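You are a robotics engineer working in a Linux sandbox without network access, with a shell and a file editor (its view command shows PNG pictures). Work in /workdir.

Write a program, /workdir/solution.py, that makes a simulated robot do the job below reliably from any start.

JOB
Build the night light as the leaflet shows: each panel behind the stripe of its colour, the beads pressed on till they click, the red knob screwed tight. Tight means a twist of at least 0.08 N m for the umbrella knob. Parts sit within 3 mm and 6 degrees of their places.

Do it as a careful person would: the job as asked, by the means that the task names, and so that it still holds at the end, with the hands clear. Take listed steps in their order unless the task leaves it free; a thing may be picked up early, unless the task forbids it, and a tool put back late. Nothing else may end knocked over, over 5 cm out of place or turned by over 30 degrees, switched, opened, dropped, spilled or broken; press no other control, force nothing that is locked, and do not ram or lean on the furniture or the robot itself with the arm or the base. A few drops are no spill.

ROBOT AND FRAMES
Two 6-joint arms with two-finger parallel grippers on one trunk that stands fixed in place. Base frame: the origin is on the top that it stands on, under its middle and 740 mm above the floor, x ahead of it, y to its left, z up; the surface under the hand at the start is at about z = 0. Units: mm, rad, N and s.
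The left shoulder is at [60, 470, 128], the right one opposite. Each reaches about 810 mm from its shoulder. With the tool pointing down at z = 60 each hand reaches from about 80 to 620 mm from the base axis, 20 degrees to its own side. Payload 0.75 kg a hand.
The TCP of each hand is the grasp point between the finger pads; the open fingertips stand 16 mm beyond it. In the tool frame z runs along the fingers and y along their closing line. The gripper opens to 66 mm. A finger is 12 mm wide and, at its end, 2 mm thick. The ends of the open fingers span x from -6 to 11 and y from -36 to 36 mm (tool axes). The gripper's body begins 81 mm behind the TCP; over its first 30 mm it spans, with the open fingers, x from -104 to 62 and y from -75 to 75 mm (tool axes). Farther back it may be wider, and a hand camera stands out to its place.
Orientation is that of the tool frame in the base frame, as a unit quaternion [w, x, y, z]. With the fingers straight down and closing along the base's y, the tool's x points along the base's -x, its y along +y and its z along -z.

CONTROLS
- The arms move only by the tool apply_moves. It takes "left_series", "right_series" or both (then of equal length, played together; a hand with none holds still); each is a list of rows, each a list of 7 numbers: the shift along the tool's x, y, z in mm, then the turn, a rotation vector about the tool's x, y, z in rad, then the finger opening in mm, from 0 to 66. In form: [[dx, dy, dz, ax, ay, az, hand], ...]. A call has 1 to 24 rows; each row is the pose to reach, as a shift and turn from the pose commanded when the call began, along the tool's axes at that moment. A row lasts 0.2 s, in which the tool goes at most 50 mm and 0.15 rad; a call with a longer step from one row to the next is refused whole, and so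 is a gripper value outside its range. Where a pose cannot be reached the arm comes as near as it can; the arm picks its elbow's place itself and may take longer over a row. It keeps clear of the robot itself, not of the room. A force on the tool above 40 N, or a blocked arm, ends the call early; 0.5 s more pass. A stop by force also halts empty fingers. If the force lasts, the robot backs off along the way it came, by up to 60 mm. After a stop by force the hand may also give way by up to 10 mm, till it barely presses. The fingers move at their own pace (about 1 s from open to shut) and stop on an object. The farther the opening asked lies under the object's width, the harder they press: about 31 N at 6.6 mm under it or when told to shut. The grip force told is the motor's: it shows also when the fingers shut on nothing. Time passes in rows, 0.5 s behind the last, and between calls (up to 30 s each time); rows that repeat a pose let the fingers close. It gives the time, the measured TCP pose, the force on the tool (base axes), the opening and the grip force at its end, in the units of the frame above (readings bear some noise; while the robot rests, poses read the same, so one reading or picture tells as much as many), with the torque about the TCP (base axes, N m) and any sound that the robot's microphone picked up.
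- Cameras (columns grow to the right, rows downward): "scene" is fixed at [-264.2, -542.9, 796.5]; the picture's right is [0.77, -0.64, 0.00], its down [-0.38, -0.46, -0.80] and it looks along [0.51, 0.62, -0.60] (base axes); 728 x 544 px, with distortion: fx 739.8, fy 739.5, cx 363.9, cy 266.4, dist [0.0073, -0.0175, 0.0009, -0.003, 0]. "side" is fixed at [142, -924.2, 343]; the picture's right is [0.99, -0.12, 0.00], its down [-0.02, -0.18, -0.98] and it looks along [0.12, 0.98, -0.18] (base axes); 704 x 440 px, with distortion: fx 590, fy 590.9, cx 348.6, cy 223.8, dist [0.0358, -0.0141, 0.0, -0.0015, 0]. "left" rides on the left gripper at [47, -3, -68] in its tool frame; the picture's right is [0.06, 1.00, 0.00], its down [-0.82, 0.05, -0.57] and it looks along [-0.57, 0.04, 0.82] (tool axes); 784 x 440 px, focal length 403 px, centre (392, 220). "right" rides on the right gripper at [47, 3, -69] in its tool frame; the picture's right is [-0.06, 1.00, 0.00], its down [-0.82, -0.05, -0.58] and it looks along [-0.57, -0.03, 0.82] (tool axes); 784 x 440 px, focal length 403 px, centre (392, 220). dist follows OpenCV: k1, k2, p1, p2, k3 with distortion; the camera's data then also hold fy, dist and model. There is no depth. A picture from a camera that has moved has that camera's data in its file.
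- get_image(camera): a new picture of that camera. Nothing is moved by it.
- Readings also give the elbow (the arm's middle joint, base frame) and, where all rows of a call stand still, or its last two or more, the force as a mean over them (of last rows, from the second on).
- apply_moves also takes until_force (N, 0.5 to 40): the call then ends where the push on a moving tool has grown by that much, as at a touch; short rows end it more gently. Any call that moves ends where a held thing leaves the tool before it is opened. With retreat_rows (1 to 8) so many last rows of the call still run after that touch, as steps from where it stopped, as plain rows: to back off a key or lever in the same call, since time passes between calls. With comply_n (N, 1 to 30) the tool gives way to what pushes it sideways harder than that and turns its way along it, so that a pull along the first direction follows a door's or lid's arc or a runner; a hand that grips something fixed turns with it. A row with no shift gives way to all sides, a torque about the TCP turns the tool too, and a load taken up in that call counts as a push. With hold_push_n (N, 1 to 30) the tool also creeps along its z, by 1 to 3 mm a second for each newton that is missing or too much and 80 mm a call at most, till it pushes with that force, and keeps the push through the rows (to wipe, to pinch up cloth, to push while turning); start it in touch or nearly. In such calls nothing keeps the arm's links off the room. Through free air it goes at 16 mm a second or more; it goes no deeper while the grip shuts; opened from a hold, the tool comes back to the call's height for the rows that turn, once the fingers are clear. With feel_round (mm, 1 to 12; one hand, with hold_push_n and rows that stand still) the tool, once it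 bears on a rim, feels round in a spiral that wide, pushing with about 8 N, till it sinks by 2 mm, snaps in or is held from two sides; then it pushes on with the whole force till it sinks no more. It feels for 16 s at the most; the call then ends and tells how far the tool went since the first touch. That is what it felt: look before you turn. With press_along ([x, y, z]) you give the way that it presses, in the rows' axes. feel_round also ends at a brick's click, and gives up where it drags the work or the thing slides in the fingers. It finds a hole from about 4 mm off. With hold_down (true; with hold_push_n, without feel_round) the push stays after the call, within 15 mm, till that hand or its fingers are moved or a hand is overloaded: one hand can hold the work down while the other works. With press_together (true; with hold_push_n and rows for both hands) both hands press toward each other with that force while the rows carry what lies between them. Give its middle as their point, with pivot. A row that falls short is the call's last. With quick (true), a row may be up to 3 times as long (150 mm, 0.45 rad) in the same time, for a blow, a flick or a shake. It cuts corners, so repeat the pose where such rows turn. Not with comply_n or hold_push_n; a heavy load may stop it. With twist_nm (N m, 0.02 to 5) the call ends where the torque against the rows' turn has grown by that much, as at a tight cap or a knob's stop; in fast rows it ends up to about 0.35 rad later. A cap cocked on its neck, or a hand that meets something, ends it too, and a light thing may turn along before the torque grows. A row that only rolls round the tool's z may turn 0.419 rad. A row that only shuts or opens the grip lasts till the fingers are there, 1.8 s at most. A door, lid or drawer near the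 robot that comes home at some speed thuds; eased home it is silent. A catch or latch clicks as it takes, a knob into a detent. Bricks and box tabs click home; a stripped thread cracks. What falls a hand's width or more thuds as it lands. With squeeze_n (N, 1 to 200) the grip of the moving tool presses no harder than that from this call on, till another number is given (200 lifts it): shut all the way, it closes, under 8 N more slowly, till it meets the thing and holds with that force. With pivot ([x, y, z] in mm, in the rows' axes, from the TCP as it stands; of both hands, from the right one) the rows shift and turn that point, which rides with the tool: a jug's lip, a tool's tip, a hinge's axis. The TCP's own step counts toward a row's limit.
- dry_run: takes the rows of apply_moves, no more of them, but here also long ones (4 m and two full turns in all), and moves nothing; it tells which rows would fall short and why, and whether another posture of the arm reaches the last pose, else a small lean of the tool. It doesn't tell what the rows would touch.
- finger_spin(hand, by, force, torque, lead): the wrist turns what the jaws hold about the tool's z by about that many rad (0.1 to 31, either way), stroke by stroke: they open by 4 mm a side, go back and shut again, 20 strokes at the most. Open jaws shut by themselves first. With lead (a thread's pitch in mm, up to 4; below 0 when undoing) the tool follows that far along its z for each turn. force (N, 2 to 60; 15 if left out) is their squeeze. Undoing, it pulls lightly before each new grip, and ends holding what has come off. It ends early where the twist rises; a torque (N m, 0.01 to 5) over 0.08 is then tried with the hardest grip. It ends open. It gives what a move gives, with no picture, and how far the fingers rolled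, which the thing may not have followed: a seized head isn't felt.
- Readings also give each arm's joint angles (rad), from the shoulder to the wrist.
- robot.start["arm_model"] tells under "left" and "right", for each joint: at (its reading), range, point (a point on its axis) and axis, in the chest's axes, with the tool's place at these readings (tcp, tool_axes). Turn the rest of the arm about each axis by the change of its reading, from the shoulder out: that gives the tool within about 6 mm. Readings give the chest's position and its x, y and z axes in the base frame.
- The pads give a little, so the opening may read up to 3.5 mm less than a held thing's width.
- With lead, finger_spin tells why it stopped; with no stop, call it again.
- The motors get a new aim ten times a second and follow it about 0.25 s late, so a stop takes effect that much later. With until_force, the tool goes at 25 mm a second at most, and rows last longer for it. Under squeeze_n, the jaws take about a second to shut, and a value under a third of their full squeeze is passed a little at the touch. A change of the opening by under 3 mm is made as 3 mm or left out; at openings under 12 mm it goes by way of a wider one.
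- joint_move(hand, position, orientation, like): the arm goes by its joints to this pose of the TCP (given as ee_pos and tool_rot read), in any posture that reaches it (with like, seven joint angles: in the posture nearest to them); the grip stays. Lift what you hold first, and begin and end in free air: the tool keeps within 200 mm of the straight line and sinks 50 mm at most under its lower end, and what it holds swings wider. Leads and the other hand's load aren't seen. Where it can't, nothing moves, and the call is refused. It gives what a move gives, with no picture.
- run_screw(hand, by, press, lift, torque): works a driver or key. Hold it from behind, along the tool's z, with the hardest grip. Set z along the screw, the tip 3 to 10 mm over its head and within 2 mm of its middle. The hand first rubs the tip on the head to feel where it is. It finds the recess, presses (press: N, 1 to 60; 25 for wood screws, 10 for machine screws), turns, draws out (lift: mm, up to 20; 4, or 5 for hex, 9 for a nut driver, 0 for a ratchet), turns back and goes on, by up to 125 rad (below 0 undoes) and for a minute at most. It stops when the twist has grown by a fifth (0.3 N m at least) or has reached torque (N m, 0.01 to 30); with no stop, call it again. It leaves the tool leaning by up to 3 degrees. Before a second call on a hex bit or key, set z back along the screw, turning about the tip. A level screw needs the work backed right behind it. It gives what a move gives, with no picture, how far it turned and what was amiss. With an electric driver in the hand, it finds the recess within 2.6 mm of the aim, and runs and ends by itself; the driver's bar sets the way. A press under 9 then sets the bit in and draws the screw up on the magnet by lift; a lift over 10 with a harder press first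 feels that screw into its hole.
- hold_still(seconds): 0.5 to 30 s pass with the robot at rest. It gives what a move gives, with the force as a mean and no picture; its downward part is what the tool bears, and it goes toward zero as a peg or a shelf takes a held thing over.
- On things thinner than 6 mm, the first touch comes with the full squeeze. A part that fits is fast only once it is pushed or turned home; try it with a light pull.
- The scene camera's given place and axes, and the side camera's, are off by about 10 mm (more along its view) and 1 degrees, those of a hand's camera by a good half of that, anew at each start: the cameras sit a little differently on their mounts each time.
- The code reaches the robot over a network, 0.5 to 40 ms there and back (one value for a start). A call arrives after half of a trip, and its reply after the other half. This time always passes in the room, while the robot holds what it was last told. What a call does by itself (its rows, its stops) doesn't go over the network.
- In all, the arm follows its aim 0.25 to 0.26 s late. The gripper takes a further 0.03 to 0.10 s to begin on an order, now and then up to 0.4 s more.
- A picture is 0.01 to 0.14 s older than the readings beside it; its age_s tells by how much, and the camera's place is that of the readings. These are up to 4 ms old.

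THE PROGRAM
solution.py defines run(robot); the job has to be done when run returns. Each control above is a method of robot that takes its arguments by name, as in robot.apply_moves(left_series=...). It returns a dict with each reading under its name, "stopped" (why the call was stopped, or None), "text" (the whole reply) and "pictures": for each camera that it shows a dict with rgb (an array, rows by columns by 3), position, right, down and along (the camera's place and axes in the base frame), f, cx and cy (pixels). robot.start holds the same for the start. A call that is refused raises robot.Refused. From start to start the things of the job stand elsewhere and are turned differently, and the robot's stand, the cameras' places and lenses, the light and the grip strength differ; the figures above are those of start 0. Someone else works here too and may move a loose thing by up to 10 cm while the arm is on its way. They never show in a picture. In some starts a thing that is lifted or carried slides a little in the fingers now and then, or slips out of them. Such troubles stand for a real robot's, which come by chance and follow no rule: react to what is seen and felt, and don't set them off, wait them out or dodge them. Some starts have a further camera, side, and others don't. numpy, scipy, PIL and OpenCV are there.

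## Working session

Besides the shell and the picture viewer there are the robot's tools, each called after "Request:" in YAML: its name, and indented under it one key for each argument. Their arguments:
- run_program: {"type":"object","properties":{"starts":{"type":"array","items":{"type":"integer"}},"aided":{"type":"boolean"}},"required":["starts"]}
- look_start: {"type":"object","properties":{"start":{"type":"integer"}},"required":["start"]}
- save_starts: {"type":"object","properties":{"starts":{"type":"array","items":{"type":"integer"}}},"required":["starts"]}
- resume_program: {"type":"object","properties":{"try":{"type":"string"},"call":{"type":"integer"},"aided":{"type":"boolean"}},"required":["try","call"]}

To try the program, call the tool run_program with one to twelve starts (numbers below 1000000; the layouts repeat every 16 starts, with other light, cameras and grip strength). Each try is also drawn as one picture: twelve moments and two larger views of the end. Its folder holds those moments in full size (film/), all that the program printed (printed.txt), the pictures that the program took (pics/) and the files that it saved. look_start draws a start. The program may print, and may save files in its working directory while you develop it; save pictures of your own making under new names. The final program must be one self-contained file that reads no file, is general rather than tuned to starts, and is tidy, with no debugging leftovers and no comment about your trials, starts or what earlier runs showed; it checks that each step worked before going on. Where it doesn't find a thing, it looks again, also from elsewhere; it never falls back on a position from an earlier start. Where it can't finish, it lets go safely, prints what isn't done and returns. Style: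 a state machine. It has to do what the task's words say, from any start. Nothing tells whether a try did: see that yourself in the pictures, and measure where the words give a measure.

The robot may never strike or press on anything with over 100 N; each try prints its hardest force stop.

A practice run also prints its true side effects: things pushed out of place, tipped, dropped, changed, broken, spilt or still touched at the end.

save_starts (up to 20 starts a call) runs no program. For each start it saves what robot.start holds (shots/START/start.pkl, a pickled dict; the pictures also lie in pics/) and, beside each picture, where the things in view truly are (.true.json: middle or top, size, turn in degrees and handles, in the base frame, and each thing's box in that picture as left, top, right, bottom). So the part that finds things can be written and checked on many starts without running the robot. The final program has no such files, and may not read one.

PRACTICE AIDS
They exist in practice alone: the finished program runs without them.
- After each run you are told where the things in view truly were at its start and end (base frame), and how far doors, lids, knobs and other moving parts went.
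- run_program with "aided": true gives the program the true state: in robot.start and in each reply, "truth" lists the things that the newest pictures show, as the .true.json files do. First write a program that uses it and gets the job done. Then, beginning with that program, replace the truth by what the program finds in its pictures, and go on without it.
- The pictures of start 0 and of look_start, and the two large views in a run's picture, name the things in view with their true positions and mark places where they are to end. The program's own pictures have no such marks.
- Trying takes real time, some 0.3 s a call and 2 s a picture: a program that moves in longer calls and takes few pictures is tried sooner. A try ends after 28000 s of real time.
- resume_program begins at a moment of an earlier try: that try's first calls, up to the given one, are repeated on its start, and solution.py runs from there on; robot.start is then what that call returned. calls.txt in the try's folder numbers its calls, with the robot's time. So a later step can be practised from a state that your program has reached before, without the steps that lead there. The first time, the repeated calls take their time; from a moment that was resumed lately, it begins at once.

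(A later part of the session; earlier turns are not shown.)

View /workdir/v/a.png

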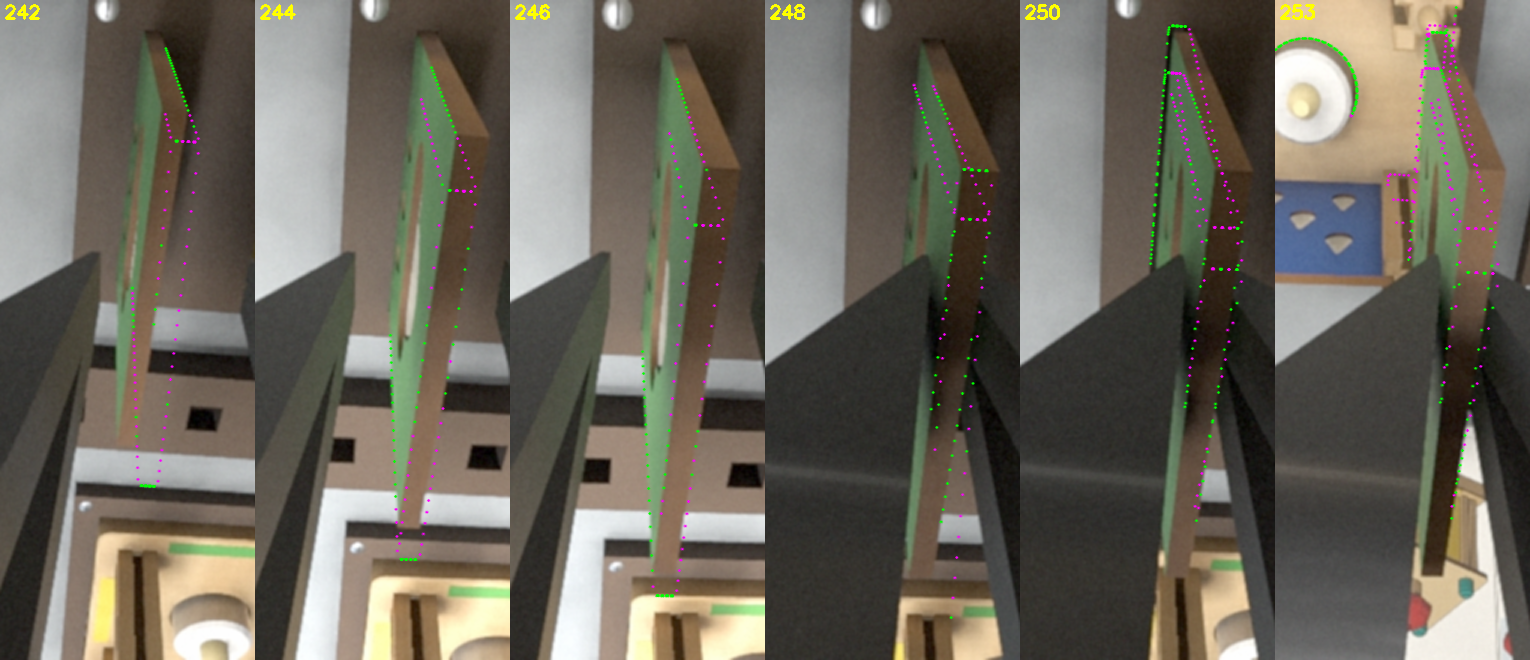

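```bash
cd /workdir; ls; wc -l src/*; cat src/70_job.py
```

```text
dev
keep
pics
runs
shots
solution.py
src
start0
v
  107 src/10_geometry.py
  133 src/20_shapes.py
  172 src/25_parts.py
  191 src/30_vision.py
   59 src/35_colour.py
   81 src/37_finder.py
   58 src/40_arm.py
   57 src/45_calibration.py
  215 src/47_motion.py
  125 src/50_planning.py
   72 src/55_setup.py
  170 src/60_bench.py
  550 src/70_job.py
 1990 total


# --------------------------------------------------------------------- job

TIGHT = 0.2             # N m: well over the twist asked for, and far from stripping the thread
STROKE = 1.5 * np.pi    # how far the wrist turns the knob at one go
ALL_ROUND = np.arange(24) * 15 * DEG
MOST_TROUBLES, MOST_STEPS = 10, 100     # with one part, before the job is given up


def leaning(yaw, tilt):
    """The pads' frame with the camera looking toward yaw and the fingers leant by tilt, away from it."""
    return hand_pose(0, yaw, rot(Z * yaw) @ Y * -tilt)


def heed(stopped):
    """Treat a stopped move as a trouble."""
    if stopped:
        raise Trouble(f'the move was stopped ({stopped})')


def back_off(kind):
    """How far the hand draws back till its fingertips are well above a part."""
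    return max(kind.top - kind.pinch[2] + 14, 55 - kind.pinch[2])


class Job:
    """The state machine: each state does one step and returns the next state."""

    def __init__(self, robot):
        self.robot = robot
        self.arm = Arm(robot, 'left')
        self.bench = None
        self.todo = list(LEAFLET)
        self.part = None            # the part being worked on
        self.grasp = None           # where the hand is to take it, or to have it in its seat
        self.held = None            # its pose in the hand, while it is held
        self.turn = np.eye(4)       # which way round it goes into its seat
        self.stroke = STROKE        # the knob's next stroke; below 0 to back it off
        self.shunned = []           # poses of the hand that led to trouble
        self.tries = self.troubles = self.steps = 0

    def step(self, state):
        """Run a state and return the next: recover after a trouble, give up after too many."""
        self.steps += 1
        try:
            after = state()
        except (Trouble, self.robot.Refused, np.linalg.LinAlgError, cv2.error) as trouble:
            print(f'{self.kind.name if self.todo else "end"}, {state.__name__}: {trouble}')
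            self.troubles += 2 if 'force' in str(trouble) else 1
            after = None if state == self.give_up else self.recover
        spent = self.troubles >= MOST_TROUBLES or self.steps >= MOST_STEPS
        return self.give_up if after and spent and after != self.advance else after

    @property
    def kind(self):
        return self.todo[0][0]

    @property
    def load(self):
        return [] if self.held is None else [Body(self.kind.shape, self.arm.hand @ self.held)]

    @property
    def wide(self):
        return min(self.kind.width + 19, OPEN)

    @property
    def gripping(self):
        return self.held is not None and self.arm.gap > self.kind.width - 3.6

    @property
    def held_straight(self):
        return -self.held[2, 2] > np.cos(5 * DEG)

    @property
    def seat(self):
        """Where the part is aimed: at its seat, and after two misses at one side of it after another."""
        aside = rot(Z * self.tries * 120 * DEG) @ X * self.kind.leeway * (self.tries > 1)
        return shifted(self.bench.seat(*self.todo[0]), aside)

    # Getting about.

    def space(self, opening=0):
        load = None if self.held is None else Body(self.kind.shape, self.held)
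        return Space(self.arm, self.bench.bodies(), max(self.arm.gap, opening), load)

    def move(self, *goals, **how):
        heed(self.arm.move(*goals, **how))

    def travel(self, goal, opening=None):
        """Go to a pose by a way that keeps clear of all that is known."""
        way = self.space(opening or 0).route(goal)
        if way is None:
            raise Trouble('there is no free way')
        heed(self.arm.follow(way, opening=opening))
        with contextlib.suppress(self.robot.Refused):
            self.arm.jump(goal)

    def get_clear(self, least):
        """Draw the hand away till there is room round it: straight up with a part, else along the fingers."""
        arm, space = self.arm, self.space()
        ways = [arm.backed(arm.hand, by) if self.held is None else arm.eased(shifted(arm.hand, Z * by))
                for by in least + np.arange(0, 120, 8)]
        self.move(next((way for way in ways if space.clearance(way) >= 6), ways[0]), stride=12)

    def look_from(self, lookouts, most):
        """Pictures from so many of the lookouts, skipping those that cannot be reached."""
        space = self.space(OPEN)
        for lookout in itertools.islice((hand for hand in lookouts if space.clearance(hand) >= 10), most):
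            self.travel(lookout, OPEN)
            yield self.arm.look()

    def best_hand(self, options, part, back, opening, marks=None):
        """Of (pose of the hand, cost, tag) the one that is free, handy and lets the camera see the marks."""
        arm, bodies = self.arm, self.bench.bodies(part)
        space, spin = Space(arm, bodies, opening), arm.polar(arm.hand)[5]
        best = None
        for hand, cost, tag in sorted(options, key=lambda option: option[1]):
            if best and cost >= best[0]:
                break
            if not space.clearance(hand):
                continue
            way = [hand, arm.backed(hand, back / 2), arm.backed(hand, back)]
            clearance = min(10, *map(space.clearance, way))
            if clearance:
                own, elbow = arm.polar(hand)[5], min(arm.posture(stop)[2] for stop in way)
                cost += 10 / clearance - 1 + 0.15 * abs(own - spin) + 0.1 * own ** 2 + 5 * max(0.95 - elbow, 0)
                cost += 1.5 * sum(stretch(hand, other) < 50 for other in self.shunned)
                cost += 0 if marks is None else 5 * (1 - share_in_sight(way[1], marks, bodies))
                if not best or cost < best[0]:
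                    best = cost, hand, tag
        return best

    def plan_grasp(self, part):
        """The best way to take a part as (cost, pose of the hand, part); None if there is none."""
        kind = part.kind
        options = []
        for yaw, tilt in itertools.product(kind.flats if len(kind.flats) else ALL_ROUND, span(kind.tilt, 10 * DEG)):
            pinch = rot(Z * yaw) @ kind.pinch
            cost = 4 * np.tan(abs(tilt)) + (kind is ROOF) * np.cos(2 * yaw) ** 2
            options.append((part.pose @ pose(pinch) @ leaning(yaw, tilt) @ inv(PADS), cost, part))
        marks = carry(part.pose, kind.shape.skin[::9] * [1, 1, 0.8] + 4 * Z)
        return self.best_hand(options, part, back_off(kind), self.wide, marks)

    # The part in the hand.

    def hand_at(self, height):
        """Where the hand has the part that high over its seat."""
        return shifted(self.seat, Z * height) @ self.turn @ inv(self.held)

    def off_seat(self):
        """How far the part in the hand is from its seat."""
        return carry(self.arm.hand, self.held[:3, 3]) - self.seat[:3, 3]

    def check_load(self, view):
        """See how the part lies in the fingers now."""
        if not self.gripping:
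            raise Trouble('the part is not in the fingers')
        bodies = [Body(shape, inv(view.hand) @ frame) for shape, frame in self.bench.bodies()]
        before, self.held = self.held, locate_held(view.seen_from(view.hand), self.kind.shape, self.held, bodies).pose
        if stretch(before, self.held) > 8:
            self.grasp = None
            raise Trouble('the part has shifted in the fingers')

    def sight_seat(self):
        """Look at the part in the fingers and at its seat."""
        view = self.arm.look()
        self.check_load(view)
        self.bench.review(view, *self.todo[0], self.load)

    def lower_to(self, height):
        """Lower the part till it is that high over its seat; tells whether it got there."""
        for push in (0, 7):
            self.arm.move(self.hand_at(height), stride=4, push=push)
            self.part.fast = self.kind is BEAD and 'snap' in self.arm.sounds
            if self.part.fast:
                return True
            self.sight_seat()
            if self.kind is BEAD and self.off_seat()[2] > BEAD.entry - 2.3:
                return False    # it stands on the pin's top, where a push would only turn it in the fingers
            short = self.off_seat()[2] - max(height, self.kind.perch)
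            if short < 1:
                break
        return short < (1.5 if self.kind is KNOB else 2.5) and norm(self.off_seat()[:2]) < 5

    def slide_to(self, height):
        """The same for a panel, which needs no push, and whose posts sway and must not be gone after.

        Near the top it is moved from side to side, so that a post it has pushed aside falls back onto its edge.
        """
        self.arm.move(self.hand_at(height), stride=4)
        self.check_load(self.arm.look())
        off = self.off_seat()
        if off[2] - max(height, 0) > 2.5 or norm(off[:2]) > 5:
            return False
        if POST_TOP - 22 < height < POST_TOP - 8:
            self.move(*[shifted(self.hand_at(height), self.seat[:3, 1] * by) for by in (2.4, -2.4, 0)], stride=1.4)
        return True

    def hand_over(self, slot=None):
        """The part is to stay where the hand has it now."""
        part = self.part
        part.pose, self.held, self.tries = self.arm.hand @ self.held, None, 0
        part.slot, part.level = slot, part.kind.rest if slot is None else PLATE_TOP + part.kind.level + part.kind.perch

    def let_go(self, slot=None):
        """Ease off, open the fingers and draw them back."""
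        self.move(self.arm.hand)
        self.hand_over(slot)
        self.arm.grip(self.wide)
        self.move(self.arm.backed(self.arm.hand, back_off(self.kind)), stride=14)

    def ways_round(self):
        """The turns about its axis that leave the part as good as it was."""
        free = self.kind is KNOB or not self.kind.period
        yaws = ALL_ROUND if free else np.arange(0, 2 * np.pi - 0.01, self.kind.period)
        return [upright((0, 0, 0), yaw) for yaw in yaws]

    def knob_height(self, view):
        """See how high the knob stands over its seat; None if it is not to be seen on the stud."""
        knob, seat = self.part, self.bench.seat(KNOB, 0)
        halfway = shifted(seat, Z * KNOB.perch / 2)
        found = locate([view], KNOB, halfway, 3.6, self.bench.bodies(knob), rise=4.8)
        if found.share < 0.5:
            return None
        knob.pose, knob.level = found.pose, found.pose[2, 3]
        return knob.level - seat[2, 3]

    def tamp(self, bead):
        """Bear down on a bead with the shut fingertips, harder and harder, till it clicks."""
        arm = self.arm

        def over(yaw):
            return hand_pose(carry(bead.pose, Z * BEAD.top), yaw) @ inv(TIPS)

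        options = [(over(yaw), 0, yaw) for yaw in ALL_ROUND]
        best = self.best_hand(options, bead, 25, 0, carry(bead.pose, ring(8, 9, 8)))
        if not best:
            raise Trouble('the bead cannot be reached')
        self.travel(shifted(best[1], Z * 25), 0)
        self.bench.refit([arm.look()], bead)
        hand = over(best[2])
        for _ in range(3):
            self.move(shifted(hand, Z * 8), shifted(hand, Z * 2.5), stride=5)
            if norm(arm.hand[:2, 3] - hand[:2, 3]) < 1.2:
                break
        arm.sounds.clear()
        for push in (4, 14, 19, 24, 29):
            stopped = arm.move(hand, push=push)
            bead.fast = 'snap' in arm.sounds
            if stopped or bead.fast or arm.hand[2, 3] < hand[2, 3] - 4:
                break
        self.move(shifted(hand, Z * 28), stride=8)

    # The states.

    def start(self):
        """Calibrate the arm on the base, and look the table over."""
        park(Arm(self.robot, 'right'))
        plate, views = calibrate(self.arm)
        self.bench = Bench(plate, self.arm.shoulder)
        for lookout in lookouts(self.arm)[1:7][::-1]:
            self.move(lookout)
            views.append(self.arm.look())
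        for kind in (POST, *PANELS, LIGHT, ROOF, KNOB, BEAD):
            self.bench.discover(views, kind)
        return self.choose

    def choose(self):
        """Pick the handiest part of the kind that comes next; first one that sits badly in the seat."""
        parts = [part for part in self.bench.waiting(self.kind) if part.pose is not None]
        if not parts:
            return self.seek
        parts = [part for part in parts if part.level != self.kind.rest] or parts
        plans = [plan for plan in map(self.plan_grasp, parts) if plan]
        if not plans:
            for part in parts:
                part.lose(part.pose)
            raise Trouble('the part cannot be reached')
        _, self.grasp, self.part = min(plans, key=lambda plan: plan[0])
        return self.approach

    def seek(self):
        """Look for the part where it was last, then all over the table."""
        arm, views = self.arm, []
        near = [self.look_from(around(arm.hand, hint * [1, 1, 0], 280), 2) for hint in self.bench.hints(self.kind)]
        far = sorted(lookouts(arm), key=lambda hand: stretch(hand, arm.hand))
        for view in itertools.chain(*near, self.look_from(far, len(far))):
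            views.append(view)
            self.bench.discover(views, self.kind)
            if any(part.pose is not None for part in self.bench.waiting(self.kind)):
                return self.choose
        self.troubles += 3
        raise Trouble('the part is nowhere to be seen')

    def approach(self):
        """Go over the part and see whether it is still there."""
        part, before = self.part, self.part.pose
        self.travel(self.arm.backed(self.grasp, back_off(self.kind)), self.wide)
        view = self.arm.look()
        found = locate([view], self.kind, before, 4, self.bench.bodies(part), known=True)
        if found.share < 0.5:
            part.lose(before)
            self.shunned.append(self.grasp)
            self.bench.discover([view], self.kind, part.last)
            return self.choose
        part.pose = found.pose
        self.bench.follow(view)
        self.grasp = found.pose @ inv(before) @ self.grasp
        if part.pose is None or not Space(self.arm, self.bench.bodies(part), self.wide).clearance(self.grasp):
            return self.choose
        return self.take

    def take(self):
        """Put the fingers round the part, shut them, lift it and see that it came along."""
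        part, arm = self.part, self.arm
        relative = inv(part.pose) @ self.grasp
        self.move(arm.backed(self.grasp, 8), stride=20)
        if self.bench.refit([arm.look()], part) < 0.4:
            part.lose(part.pose)
            raise Trouble('the part is not between the fingers')
        for _ in range(2):
            goal = arm.backed(part.pose @ relative, 1)
            self.move(goal, stride=4)
            miss = norm(arm.hand[:3, 3] - goal[:3, 3])
            if miss < 1.5:
                break
        if miss > 5:
            raise Trouble('the fingers do not get round the part')
        self.bench.refit([arm.look()], part)
        arm.grip(0)
        view = arm.look()
        held = inv(view.hand) @ part.pose
        self.held = shifted(held, -Y * held[1, 3])
        self.bench.vacate(part)
        arm.sounds.clear()
        self.check_load(view)
        self.get_clear(22)
        self.check_load(arm.look())
        return self.bring

    def bring(self):
        """Choose which way round the part goes in, and carry it over its seat."""
        kind, options, self.tries = self.kind, [], 0
        hover = kind.entry + 14 + (PIN_TOP - POST_TOP) * (kind in PANELS)
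        for self.turn in self.ways_round():
            if self.arm.posture(self.hand_at(hover)) is not None:
                options.append((self.hand_at(kind.perch), 0, self.turn))
        marks = carry(self.seat, ring(kind.radius, 3, 12))
        best = self.best_hand(options, None, back_off(kind), self.wide, marks)
        if not best or (kind is KNOB and not self.held_straight):
            self.troubles += 1
            return self.set_down
        _, self.grasp, self.turn = best
        self.travel(self.hand_at(hover))
        self.sight_seat()
        return self.line_up

    def set_down(self):
        """Stand the part on a free place from which it can be taken afresh."""
        arm, kind, space = self.arm, self.kind, self.space()
        options = []
        for place in self.bench.free_places(kind):
            if again := self.plan_grasp(Part(kind, place)):
                cost = 3 * again[0] + abs(arm.polar(place)[0] - 400) / 50
                stands = [place @ turn for turn in self.ways_round()]
                options += [(shifted(stand, Z * 2) @ inv(self.held), cost, stand) for stand in stands]
        options = [option for option in options if kind.rack or space.margin(option[0]) >= 6]
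        best = self.best_hand(options, None, back_off(kind), self.wide)
        if not best:
            raise Trouble('there is no place to put the part down')
        self.travel(arm.backed(best[1], 25))
        self.check_load(arm.look())
        self.move(shifted(best[2], -Z) @ inv(self.held), stride=4)
        self.let_go()
        return self.choose

    def line_up(self):
        """Bring the part just over its seat."""
        entry = self.kind.entry
        for _ in range(4):
            self.move(self.hand_at(entry + 8), stride=6)
            self.move(self.hand_at(entry + 2.5), stride=3)
            self.sight_seat()
            if norm(self.off_seat()[:2]) < self.kind.leeway:
                break
        return self.insert

    def insert(self):
        """Lower the part by stages; where it sticks, lift it and line it up again."""
        kind = self.kind
        lower_to = self.slide_to if kind in PANELS else self.lower_to
        heights = {max(kind.entry - depth, kind.perch - 1) for depth in (4, 10, 20, 50, 100)}
        for height in sorted(heights, reverse=True):
            if not (self.part.fast or lower_to(height)):
                self.tries += 1
                if self.tries > 4:
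                    raise Trouble('the part does not go in')
                self.move(shifted(self.arm.hand, Z * (kind.entry + 8 - self.off_seat()[2])), stride=8)
                return self.line_up
        if kind is KNOB and self.held_straight:
            self.hand_over(0)
            return self.screw
        self.let_go(self.todo[0][1])
        return self.inspect

    def inspect(self):
        """See that the part stayed in its seat when it was let go; in doubt, look from other sides too."""
        part, kind = self.part, self.kind
        sides = self.look_from(around(self.arm.hand, carry(part.pose, Z * 0.8 * kind.top), 200), 3)
        for view in itertools.chain([self.arm.look()], sides):
            self.bench.review(view, *self.todo[0])
            seat = upright(self.bench.seat(*self.todo[0])[:3, 3] + Z * kind.perch, yaw_of(part.pose))
            found = locate_over(view, kind, seat, self.bench.bodies(part))
            off = found.pose[:3, 3] - seat[:3, 3]
            sits = found.share > 0.5 and norm(off[:2]) < 2.5 and abs(off[2]) < 3 and lean_of(found.pose) < 4 * DEG
            if kind in PANELS and self.bench.splayed(view, part):
                break
            if sits or part.fast:
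                part.pose = found.pose if sits and kind is not POST else seat
                return {BEAD: self.press, KNOB: self.regrip}.get(kind, self.advance)
        if found.share < 0.5:
            part.lose(seat)
            raise Trouble('the part is not in its seat')
        part.pose, part.level, part.slot = found.pose, found.pose[2, 3], None
        raise Trouble('the part does not sit right')

    def press(self):
        """Press a bead that sits on its pin, unless it has clicked already."""
        bead = self.part
        bead.fast = bead.fast or 'snap' in self.arm.sounds
        if not bead.fast and self.tries < 3:
            self.tries += 1
            self.tamp(bead)
            if not bead.fast:
                return self.inspect
        bead.level = PLATE_TOP + BEAD.level
        return self.advance

    def regrip(self):
        """Put the open fingers round the knob from straight above, with the wrist wound back for a stroke."""
        arm, knob = self.arm, self.part

        def round_it(height=0):
            hands = [hand_pose(carry(knob.pose, Z * (22 + height)), yaw_of(knob.pose) + flat) for flat in KNOB.flats]
            return min(hands, key=lambda hand: abs(arm.polar(hand)[5] - self.stroke / 2))

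        if norm(arm.hand[:3, 3] - round_it()[:3, 3]) < 15:
            heed(arm.roll(arm.polar(arm.hand)[5] - arm.polar(round_it())[5]))
            if self.knob_height(arm.look()) is None:
                raise Trouble('the knob is not to be seen between the fingers')
        else:
            self.travel(round_it(35), OPEN)
            sides = self.look_from(around(arm.hand, carry(knob.pose, Z * 20), 200), 3)
            if all(self.knob_height(view) is None for view in itertools.chain([arm.look()], sides)):
                knob.lose(knob.pose)
                raise Trouble('the knob is not on the stud')
            self.travel(round_it(35), OPEN)
        self.move(round_it(4), round_it(), stride=4)
        return self.screw

    def screw(self):
        """Give the knob a stroke and let go; it is done when it is down on the roof and will not turn on."""
        arm, stroke, self.stroke = self.arm, self.stroke, STROKE
        self.part.fast = True
        arm.grip(0)
        wrist = arm.angles[5]
        if arm.gap < KNOB.width - 3.6:
            stopped = 'the fingers have missed the knob'
        else:
            stopped = arm.roll(stroke, twist_nm=TIGHT if stroke > 0 else 2 * TIGHT)
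        turned = wrist - arm.angles[5]
        arm.move(arm.hand, opening=OPEN)
        arm.grip(OPEN)
        if stopped and 'torque grew' not in stopped:
            raise Trouble(stopped)
        if not stopped or stroke < 0 or turned > 0.3:
            return self.regrip
        height = self.knob_height(arm.look())
        if height is None:
            raise Trouble('the knob is not to be seen between the fingers')
        if height > 2:
            self.stroke = -STROKE
            raise Trouble('the knob has jammed on its thread')
        self.get_clear(35)
        return self.advance

    def advance(self):
        """Go on to the leaflet's next part."""
        self.todo.pop(0)
        self.part, self.grasp, self.shunned = None, None, []
        self.troubles = self.steps = 0
        return self.choose if self.todo else self.finish

    def finish(self):
        """Press once more on any bead that did not click, and take the hand away."""
        beads = [self.bench.fitted(BEAD, slot) for slot in range(4)]
        for bead in beads:
            if not bead.fast:
                self.tamp(bead)
        self.travel(lookouts(self.arm)[8], OPEN)
        print('The night light is built.' if all(bead.fast for bead in beads) else 'Not done: a bead did not click.')
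        return None

    def recover(self):
        """Get the hand clear, then go on from what it still holds."""
        arm, part = self.arm, self.part
        if self.bench is None:
            return self.start
        if self.grasp is not None:
            self.shunned.append(self.grasp)
        if self.held is not None:
            arm.grip(0)
            if not self.gripping:
                part.lose(arm.hand)
                self.held = None
        self.get_clear(25)
        if self.held is not None:
            self.check_load(arm.look())
            return self.bring
        if not self.todo:
            return self.finish
        if part and part.slot is not None:
            return self.regrip if part.kind is KNOB and part.fast else self.inspect
        if part and part.pose is not None and part.level == part.kind.rest:
            part.lose(part.pose)
        return self.choose

    def give_up(self):
        """Put down what the hand holds, on a free place or else where it is, and take the hand away."""
        print('Not done:', ', '.join(kind.name for kind, _ in self.todo) or 'a bead may not have clicked')
        if self.held is not None:
            with contextlib.suppress(Trouble, self.robot.Refused):
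                self.set_down()
        if self.held is not None:
            space, hand = self.space(), self.arm.hand
            while space.clearance(shifted(hand, -Z * 3)):
                hand = shifted(hand, -Z * 3)
            self.arm.move(hand, stride=10)
            self.let_go()
        if self.bench is not None:
            self.get_clear(40)
        return None


def run(robot):
    job = Job(robot)
    state = job.start
    while state:
        state = job.step(state)
```

```bash
cd /workdir; cat src/37_finder.py; cat src/60_bench.py
```

```text
def vote(views, signs, places, yaw=0.0):
    """For each place, how well the pictures that show it agree with a kind's colours."""
    votes, voters = np.zeros(len(places)), np.full(len(places), 0.3)
    for view, first in itertools.product(views, range(0, len(places), 20000)):
        lot = slice(first, first + 20000)
        worth, shown = 1.0, True
        for points, colour, wanted in signs:
            pixels = view.project(places[lot, None] + points @ rot(Z * yaw).T)
            clear = view.sample(view.colours['clear'], pixels).mean(1)
            share = view.sample(view.colours[colour], pixels).mean(1) / (clear + 1)
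            worth = worth * (share if wanted else 1 - share)
            shown = shown & (clear > 128) if wanted else shown
        votes[lot] += worth * shown
        voters[lot] += shown
    return votes / voters


def candidates(views, kind, places):
    """Rough poses at which the pictures show a kind's colours, the likeliest first."""
    places = np.c_[places, np.full(len(places), kind.rest)]
    points, colour, _ = kind.signs[0]
    places = places[vote(views, [(ring(4, points[:, 2].mean(), 3), colour, True)], places) > 0.08]
    if not len(places):
        return
    yaws = np.arange(0, kind.period - 0.01, 10 * DEG) if kind.radius > 30 else [0.0]
    worth = np.array([vote(views, kind.signs, places, yaw) for yaw in yaws])
    while worth.max() > 0.22:
        turn, place = np.unravel_index(worth.argmax(), worth.shape)
        yield upright(places[place], yaws[turn]), worth.max()
        worth[:, norm(places - places[place]) < max(kind.radius, 15)] = 0


def nearest_views(views, shape, frame, count):
    """The pictures that show a thing best."""
    points = carry(frame, shape.corners[::len(shape.corners) // 20 + 1])
    worth = [view.sees(points).mean() ** 2 / norm(view.camera[:3, 3] - frame[:3, 3]) for view in views]
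    return [views[k] for k in np.argsort(worth)[::-1][:count] if worth[k] > 0]


def locate(views, kind, guess, reach, others=(), known=False, rise=0.0):
    """Fit a standing part within reach mm of the guess, and rise mm of its height; its turn may be known or not."""
    views = nearest_views(views, kind.shape, guess, 6)
    if not views:
        return Fit(guess, 0.0, 0, np.zeros((6, 6)))
    pixel = min(norm(view.camera[:3, 3] - guess[:3, 3]) / view.focal for view in views)
    large = kind.radius > 30
    count = int(kind.period / min(10 * pixel / kind.radius, 15 * DEG) + 0.99)
    turns = [0.0] if known or large or not count else np.arange(count) * kind.period / count
    twists = twist_grid(x=(reach, 1.2), y=(reach, 1.2), z=(rise, 1.2), rz=((0.06 if known else 0.18) * large, 0.03))
    spread = np.r_[3, 3, 1, 0.006, 0.006, 0.15 * bool(kind.period)]
    near, wide = (5, 3, 2, 1.5, 1.5), (10, 6, 3, 2, 1.5, 1.5)
    starts = [(search(views, kind.shape, guess @ pose(turn=Z * turn), twists, max(1.0, 0.8 / pixel), others), near)
              for turn in turns]
    starts += [(guess, near), (guess, wide)] if known else []
    fits = [fit(views, kind.shape, start, spread, others, reaches) for start, reaches in starts]
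    return max(fits, key=lambda found: found.share)


def locate_over(view, kind, seat, others):
    """Fit a part that should be in its seat, but may be stuck above it."""
    turn = 0.02 * bool(kind.period)
    seated = fit([view], kind.shape, seat, [1, 1, 0.8, 0.005, 0.005, turn], others, (8, 4, 2.5, 1.5))
    start = search([view], kind.shape, shifted(seat, Z * 7), twist_grid(x=(3, 1), y=(3, 1), z=(9, 1)), 1.5, others)
    free = fit([view], kind.shape, start, [2, 2, 2, 0.03, 0.03, 2 * turn], others, (5, 3, 2, 1.5))
    return free if free.share > seated.share + 0.1 else seated


def locate_held(view, shape, held, others):
    """Fit a part between the pads, all in the hand's frame: as it was, or swayed, or slid along its axis and turned."""
    axes = pose(PADS[:3, 3], rot(Y * np.arctan2(-held[0, 2], -held[2, 2])))
    options = [(fit([view], shape, held, [0.05, 0.3, 0.05, 0.008, 0.001, 0.008], others, (2.5, 1.5), PADS), 0),
               (fit([view], shape, held, [0.05, 1, 0.15, 0.03, 0.002, 0.03], others, (12, 8, 4, 2.5, 1.5), PADS), 0.04)]
    for slide, turn in ((0, 0), (4, 0.06), (8, 0.16), (14, 0.4)):
        if max(found.share for found, _ in options) < 0.9:
            start = search([view], shape, held, twist_grid(z=(slide, 0.4), ry=(turn, 0.01)), 1.5, others, axes, 0.12)
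            found = fit([view], shape, start, [0.3, 1, 0.5, 0.03, 0.02, 0.03], others, (6, 4, 2.5, 1.5), axes)
            change = untwist(inv(axes) @ found.pose @ inv(held) @ axes)
            options.append((found, 0.08 + 0.008 * norm(change[:3]) + 0.4 * abs(change[4])))
    return max(options, key=lambda option: option[0].share - option[1])[0]


# ------------------------------------------------------------------- bench

@dataclasses.dataclass(eq=False)
class Part:
    """One of the things that go into the night light."""

    kind: Kind
    pose: np.ndarray = None     # None while its place is not known, or it is in the hand
    level: float = 0.0          # the height at which it rests
    slot: int = None            # which of its kind's places in the night light it has got
    last: np.ndarray = None     # where it was when it was lost from sight
    fast: bool = False          # whether it has clicked on or been screwed on, and must not be lifted

    def lose(self, place):
        self.pose, self.slot, self.fast, self.last = None, None, False, place[:3, 3]

    @property
    def body(self):
        return Body(self.kind.shape, self.pose)


# The leaflet's order: each part with the corner or side that it goes to.
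LEAFLET = [(LIGHT, 0), *((POST, k) for k in range(4)), *zip(PANELS, range(4)), (ROOF, 0),
           *((BEAD, k) for k in range(4)), (KNOB, 0)]
# Beyond this corner, from the base, stands the leaflet, whose drawings are not to be taken for parts.
LEAFLET_CORNER = (215, -130)


class Bench:
    """What is known of the things on the table."""

    def __init__(self, plate, shoulder):
        self.plate = plate
        self.parts = [Part(kind) for kind, _ in LEAFLET]
        self.fixtures = [Body(TRUNK, np.eye(4)), Body(ARM_FOOT, upright((*shoulder[:2], 0))), Body(JIG, plate)]
        self.vacant = []            # kinds and the poses from which they were taken
        places = grid(np.arange(0, 760, 4), np.arange(-300, 800, 4))
        leaflet = (places - plate[:2, 3] > LEAFLET_CORNER).all(1)
        self.places = places[(norm(places - shoulder[:2]) < 790) & ~leaflet]

    def bodies(self, *but):
        return self.fixtures + [part.body for part in self.parts if part.pose is not None and part not in but]

    def waiting(self, kind):
        return [part for part in self.parts if part.kind is kind and part.slot is None]

    def fitted(self, kind, slot=0):
        return next(part for part in self.parts if part.kind is kind and part.slot == slot % 4)

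    def discover(self, views, kind, near=None):
        """Give places to the waiting parts of a kind that have none."""
        lost = [part for part in self.waiting(kind) if part.pose is None]
        places = self.places if near is None else self.places[norm(self.places - near[:2]) < 170]
        places = places[np.abs(carry(inv(self.plate), np.c_[places, places[:, 0]])[:, :2]).max(1) > 70]
        for guess, _ in itertools.islice(candidates(views, kind, places), 2 * len(lost) + 4) if lost else ():
            taken = [part.pose[:2, 3] for part in self.parts if part.pose is not None]
            if taken and norm(np.array(taken) - guess[:2, 3]).min() < 13:
                continue
            found = locate(views, kind, guess, 10, self.bodies())
            if found.share > (0.48 if kind in PANELS else 0.55) and found.count > 25:
                part = lost.pop()
                part.pose, part.level = found.pose, kind.rest
                if kind.rack:
                    self.fixtures.append(Body(kind.rack, found.pose))
                if not lost:
                    return

    def vacate(self, part):
        if part.level == part.kind.rest:
            self.vacant.append((part.kind, upright(part.pose[:3, 3], yaw_of(part.pose))))
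        part.lose(part.pose)

    def free_places(self, kind):
        """Where a part of this kind may be stood: in its rack, or where a loose part was taken from."""
        return [place for other, place in self.vacant if other.rack is kind.rack]

    def hints(self, kind):
        """Places near which to look first for a part that has none."""
        racks = [frame[:3, 3] for shape, frame in self.fixtures if shape is kind.rack]
        lasts = [part.last for part in self.waiting(kind) if part.last is not None]
        return lasts + [np.mean(racks, 0)] if racks else lasts

    def follow(self, view):
        """Note which loose parts this picture shows to be gone from their places, and which lost ones it shows."""
        for part in self.parts:
            if part.slot is None and part.pose is not None and not part.kind.rack:
                points, colour, _ = part.kind.signs[0]
                points = carry(part.pose, points)
                points = points[view.sees(points, self.bodies(part))]
                if len(points) > 3 and view.sample(view.colours[colour], view.project(points[None])).mean() < 60:
                    part.lose(part.pose)
        for kind in (LIGHT, ROOF, KNOB, BEAD):
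            self.discover([view], kind, view.hand[:3, 3])

    def anchors(self, kind, slot):
        """The fitted parts that hold this one; none if the base does."""
        if kind in PANELS:
            return [self.fitted(POST, slot - 1), self.fitted(POST, slot)]
        if kind is ROOF:
            return [self.fitted(POST, k) for k in range(4)]
        return [self.fitted(ROOF)] if kind in (BEAD, KNOB) else []

    def seat(self, kind, slot):
        """The pose in which a part is to end."""
        side, anchors = self.plate @ upright((0, 0, 0), slot * QUARTER), self.anchors(kind, slot)
        if kind is LIGHT:
            return shifted(side, -Z * POCKET_DEPTH)
        if kind is POST:
            return side @ pose((CORNER, CORNER, 0))
        if kind is KNOB:
            return upright(carry(anchors[0].pose, Z * BOSS_TOP))
        if kind is BEAD:
            turn = QUARTER * round((yaw_of(side) - yaw_of(anchors[0].pose)) / QUARTER)
            return upright(carry(anchors[0].pose, rot(Z * turn) @ (CORNER, CORNER, ROOF_THICKNESS)))
        tops = np.array([carry(post.pose, Z * POST_TOP) for post in anchors])
        if kind is ROOF:
            yaw = np.angle(np.sum((tops[:, 0] + 1j * tops[:, 1]) * np.exp(-1j * (np.arange(4) + 0.5) * QUARTER)))
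            return upright(tops.mean(0), yaw)
        along = tops[1] - tops[0]
        return upright(tops.mean(0) - Z * POST_TOP, np.arctan2(along[1], along[0]))

    def review(self, view, kind, slot, load=()):
        """Bring all that is built up to date from what holds a part, if enough of that shows."""
        anchors = self.anchors(kind, slot)
        if kind in (BEAD, KNOB):
            frame, level, shape = anchors[0].pose, PLATE_TOP + ROOF.level, ROOF.shape
        else:
            frame, level = self.plate, PLATE_TOP
            shape = joined([Body(PLATE, np.eye(4))] + [Body(POST.shape, inv(frame) @ post.pose) for post in anchors])
        others = [*self.bodies(*anchors), *load]
        start = upright((*frame[:2, 3], level), yaw_of(frame))

        def within(reach):
            guess = search([view], shape, start, twist_grid(x=(reach, 0.8), y=(reach, 0.8)), 1.5, others)
            return fit([view], shape, guess, [1.5, 1.5, 0.8, 0.004, 0.004, 0.006], others, (5, 3, 2, 1.5))

        found = within(0)
        if found.share < 0.9 and (aside := within(2.4)).share > found.share + 0.05:
            found = aside
        if found.share < 0.55 and (far := within(16)).share > 0.75:
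            found = far
        if found.share < 0.55 or found.count < 30:
            return
        change = twist(untwist(found.pose @ inv(frame)))
        self.plate = change @ self.plate
        for part in self.parts:
            if part.slot is not None:
                part.pose = change @ part.pose

    def splayed(self, view, panel):
        """Whether a panel has missed a groove and wedged its two posts apart."""
        tops = []
        for post in self.anchors(panel.kind, panel.slot):
            others = self.bodies(post)
            start = search([view], POST.shape, post.pose, twist_grid(rx=(0.16, 0.008), ry=(0.16, 0.008)), 1.5, others)
            found = fit([view], POST.shape, start, [0.7, 0.7, 0.5, 0.03, 0.03, 0.02], others, (5, 3, 2, 1.5))
            tops.append(carry(found.pose if found.share > 0.65 and found.count > 80 else post.pose, Z * POST_TOP))
        return norm(tops[1] - tops[0]) > 2 * CORNER + 4

    def refit(self, views, part):
        """Bring the pose of a standing part up to date; returns the share of its edges that showed."""
        leans = lean_of(part.pose) > 2 * DEG
        start = part.pose if leans else upright((*part.pose[:2, 3], part.level), yaw_of(part.pose))
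        spread = [1.2, 1.2, 0.7, 0.004, 0.004, 0.02 * bool(part.kind.period)]
        found = fit(views, part.kind.shape, start, spread, self.bodies(part), (8, 4, 2.5, 1.5))
        if found.share > 0.45 and found.count > 25:
            part.pose = found.pose
        return found.share
```

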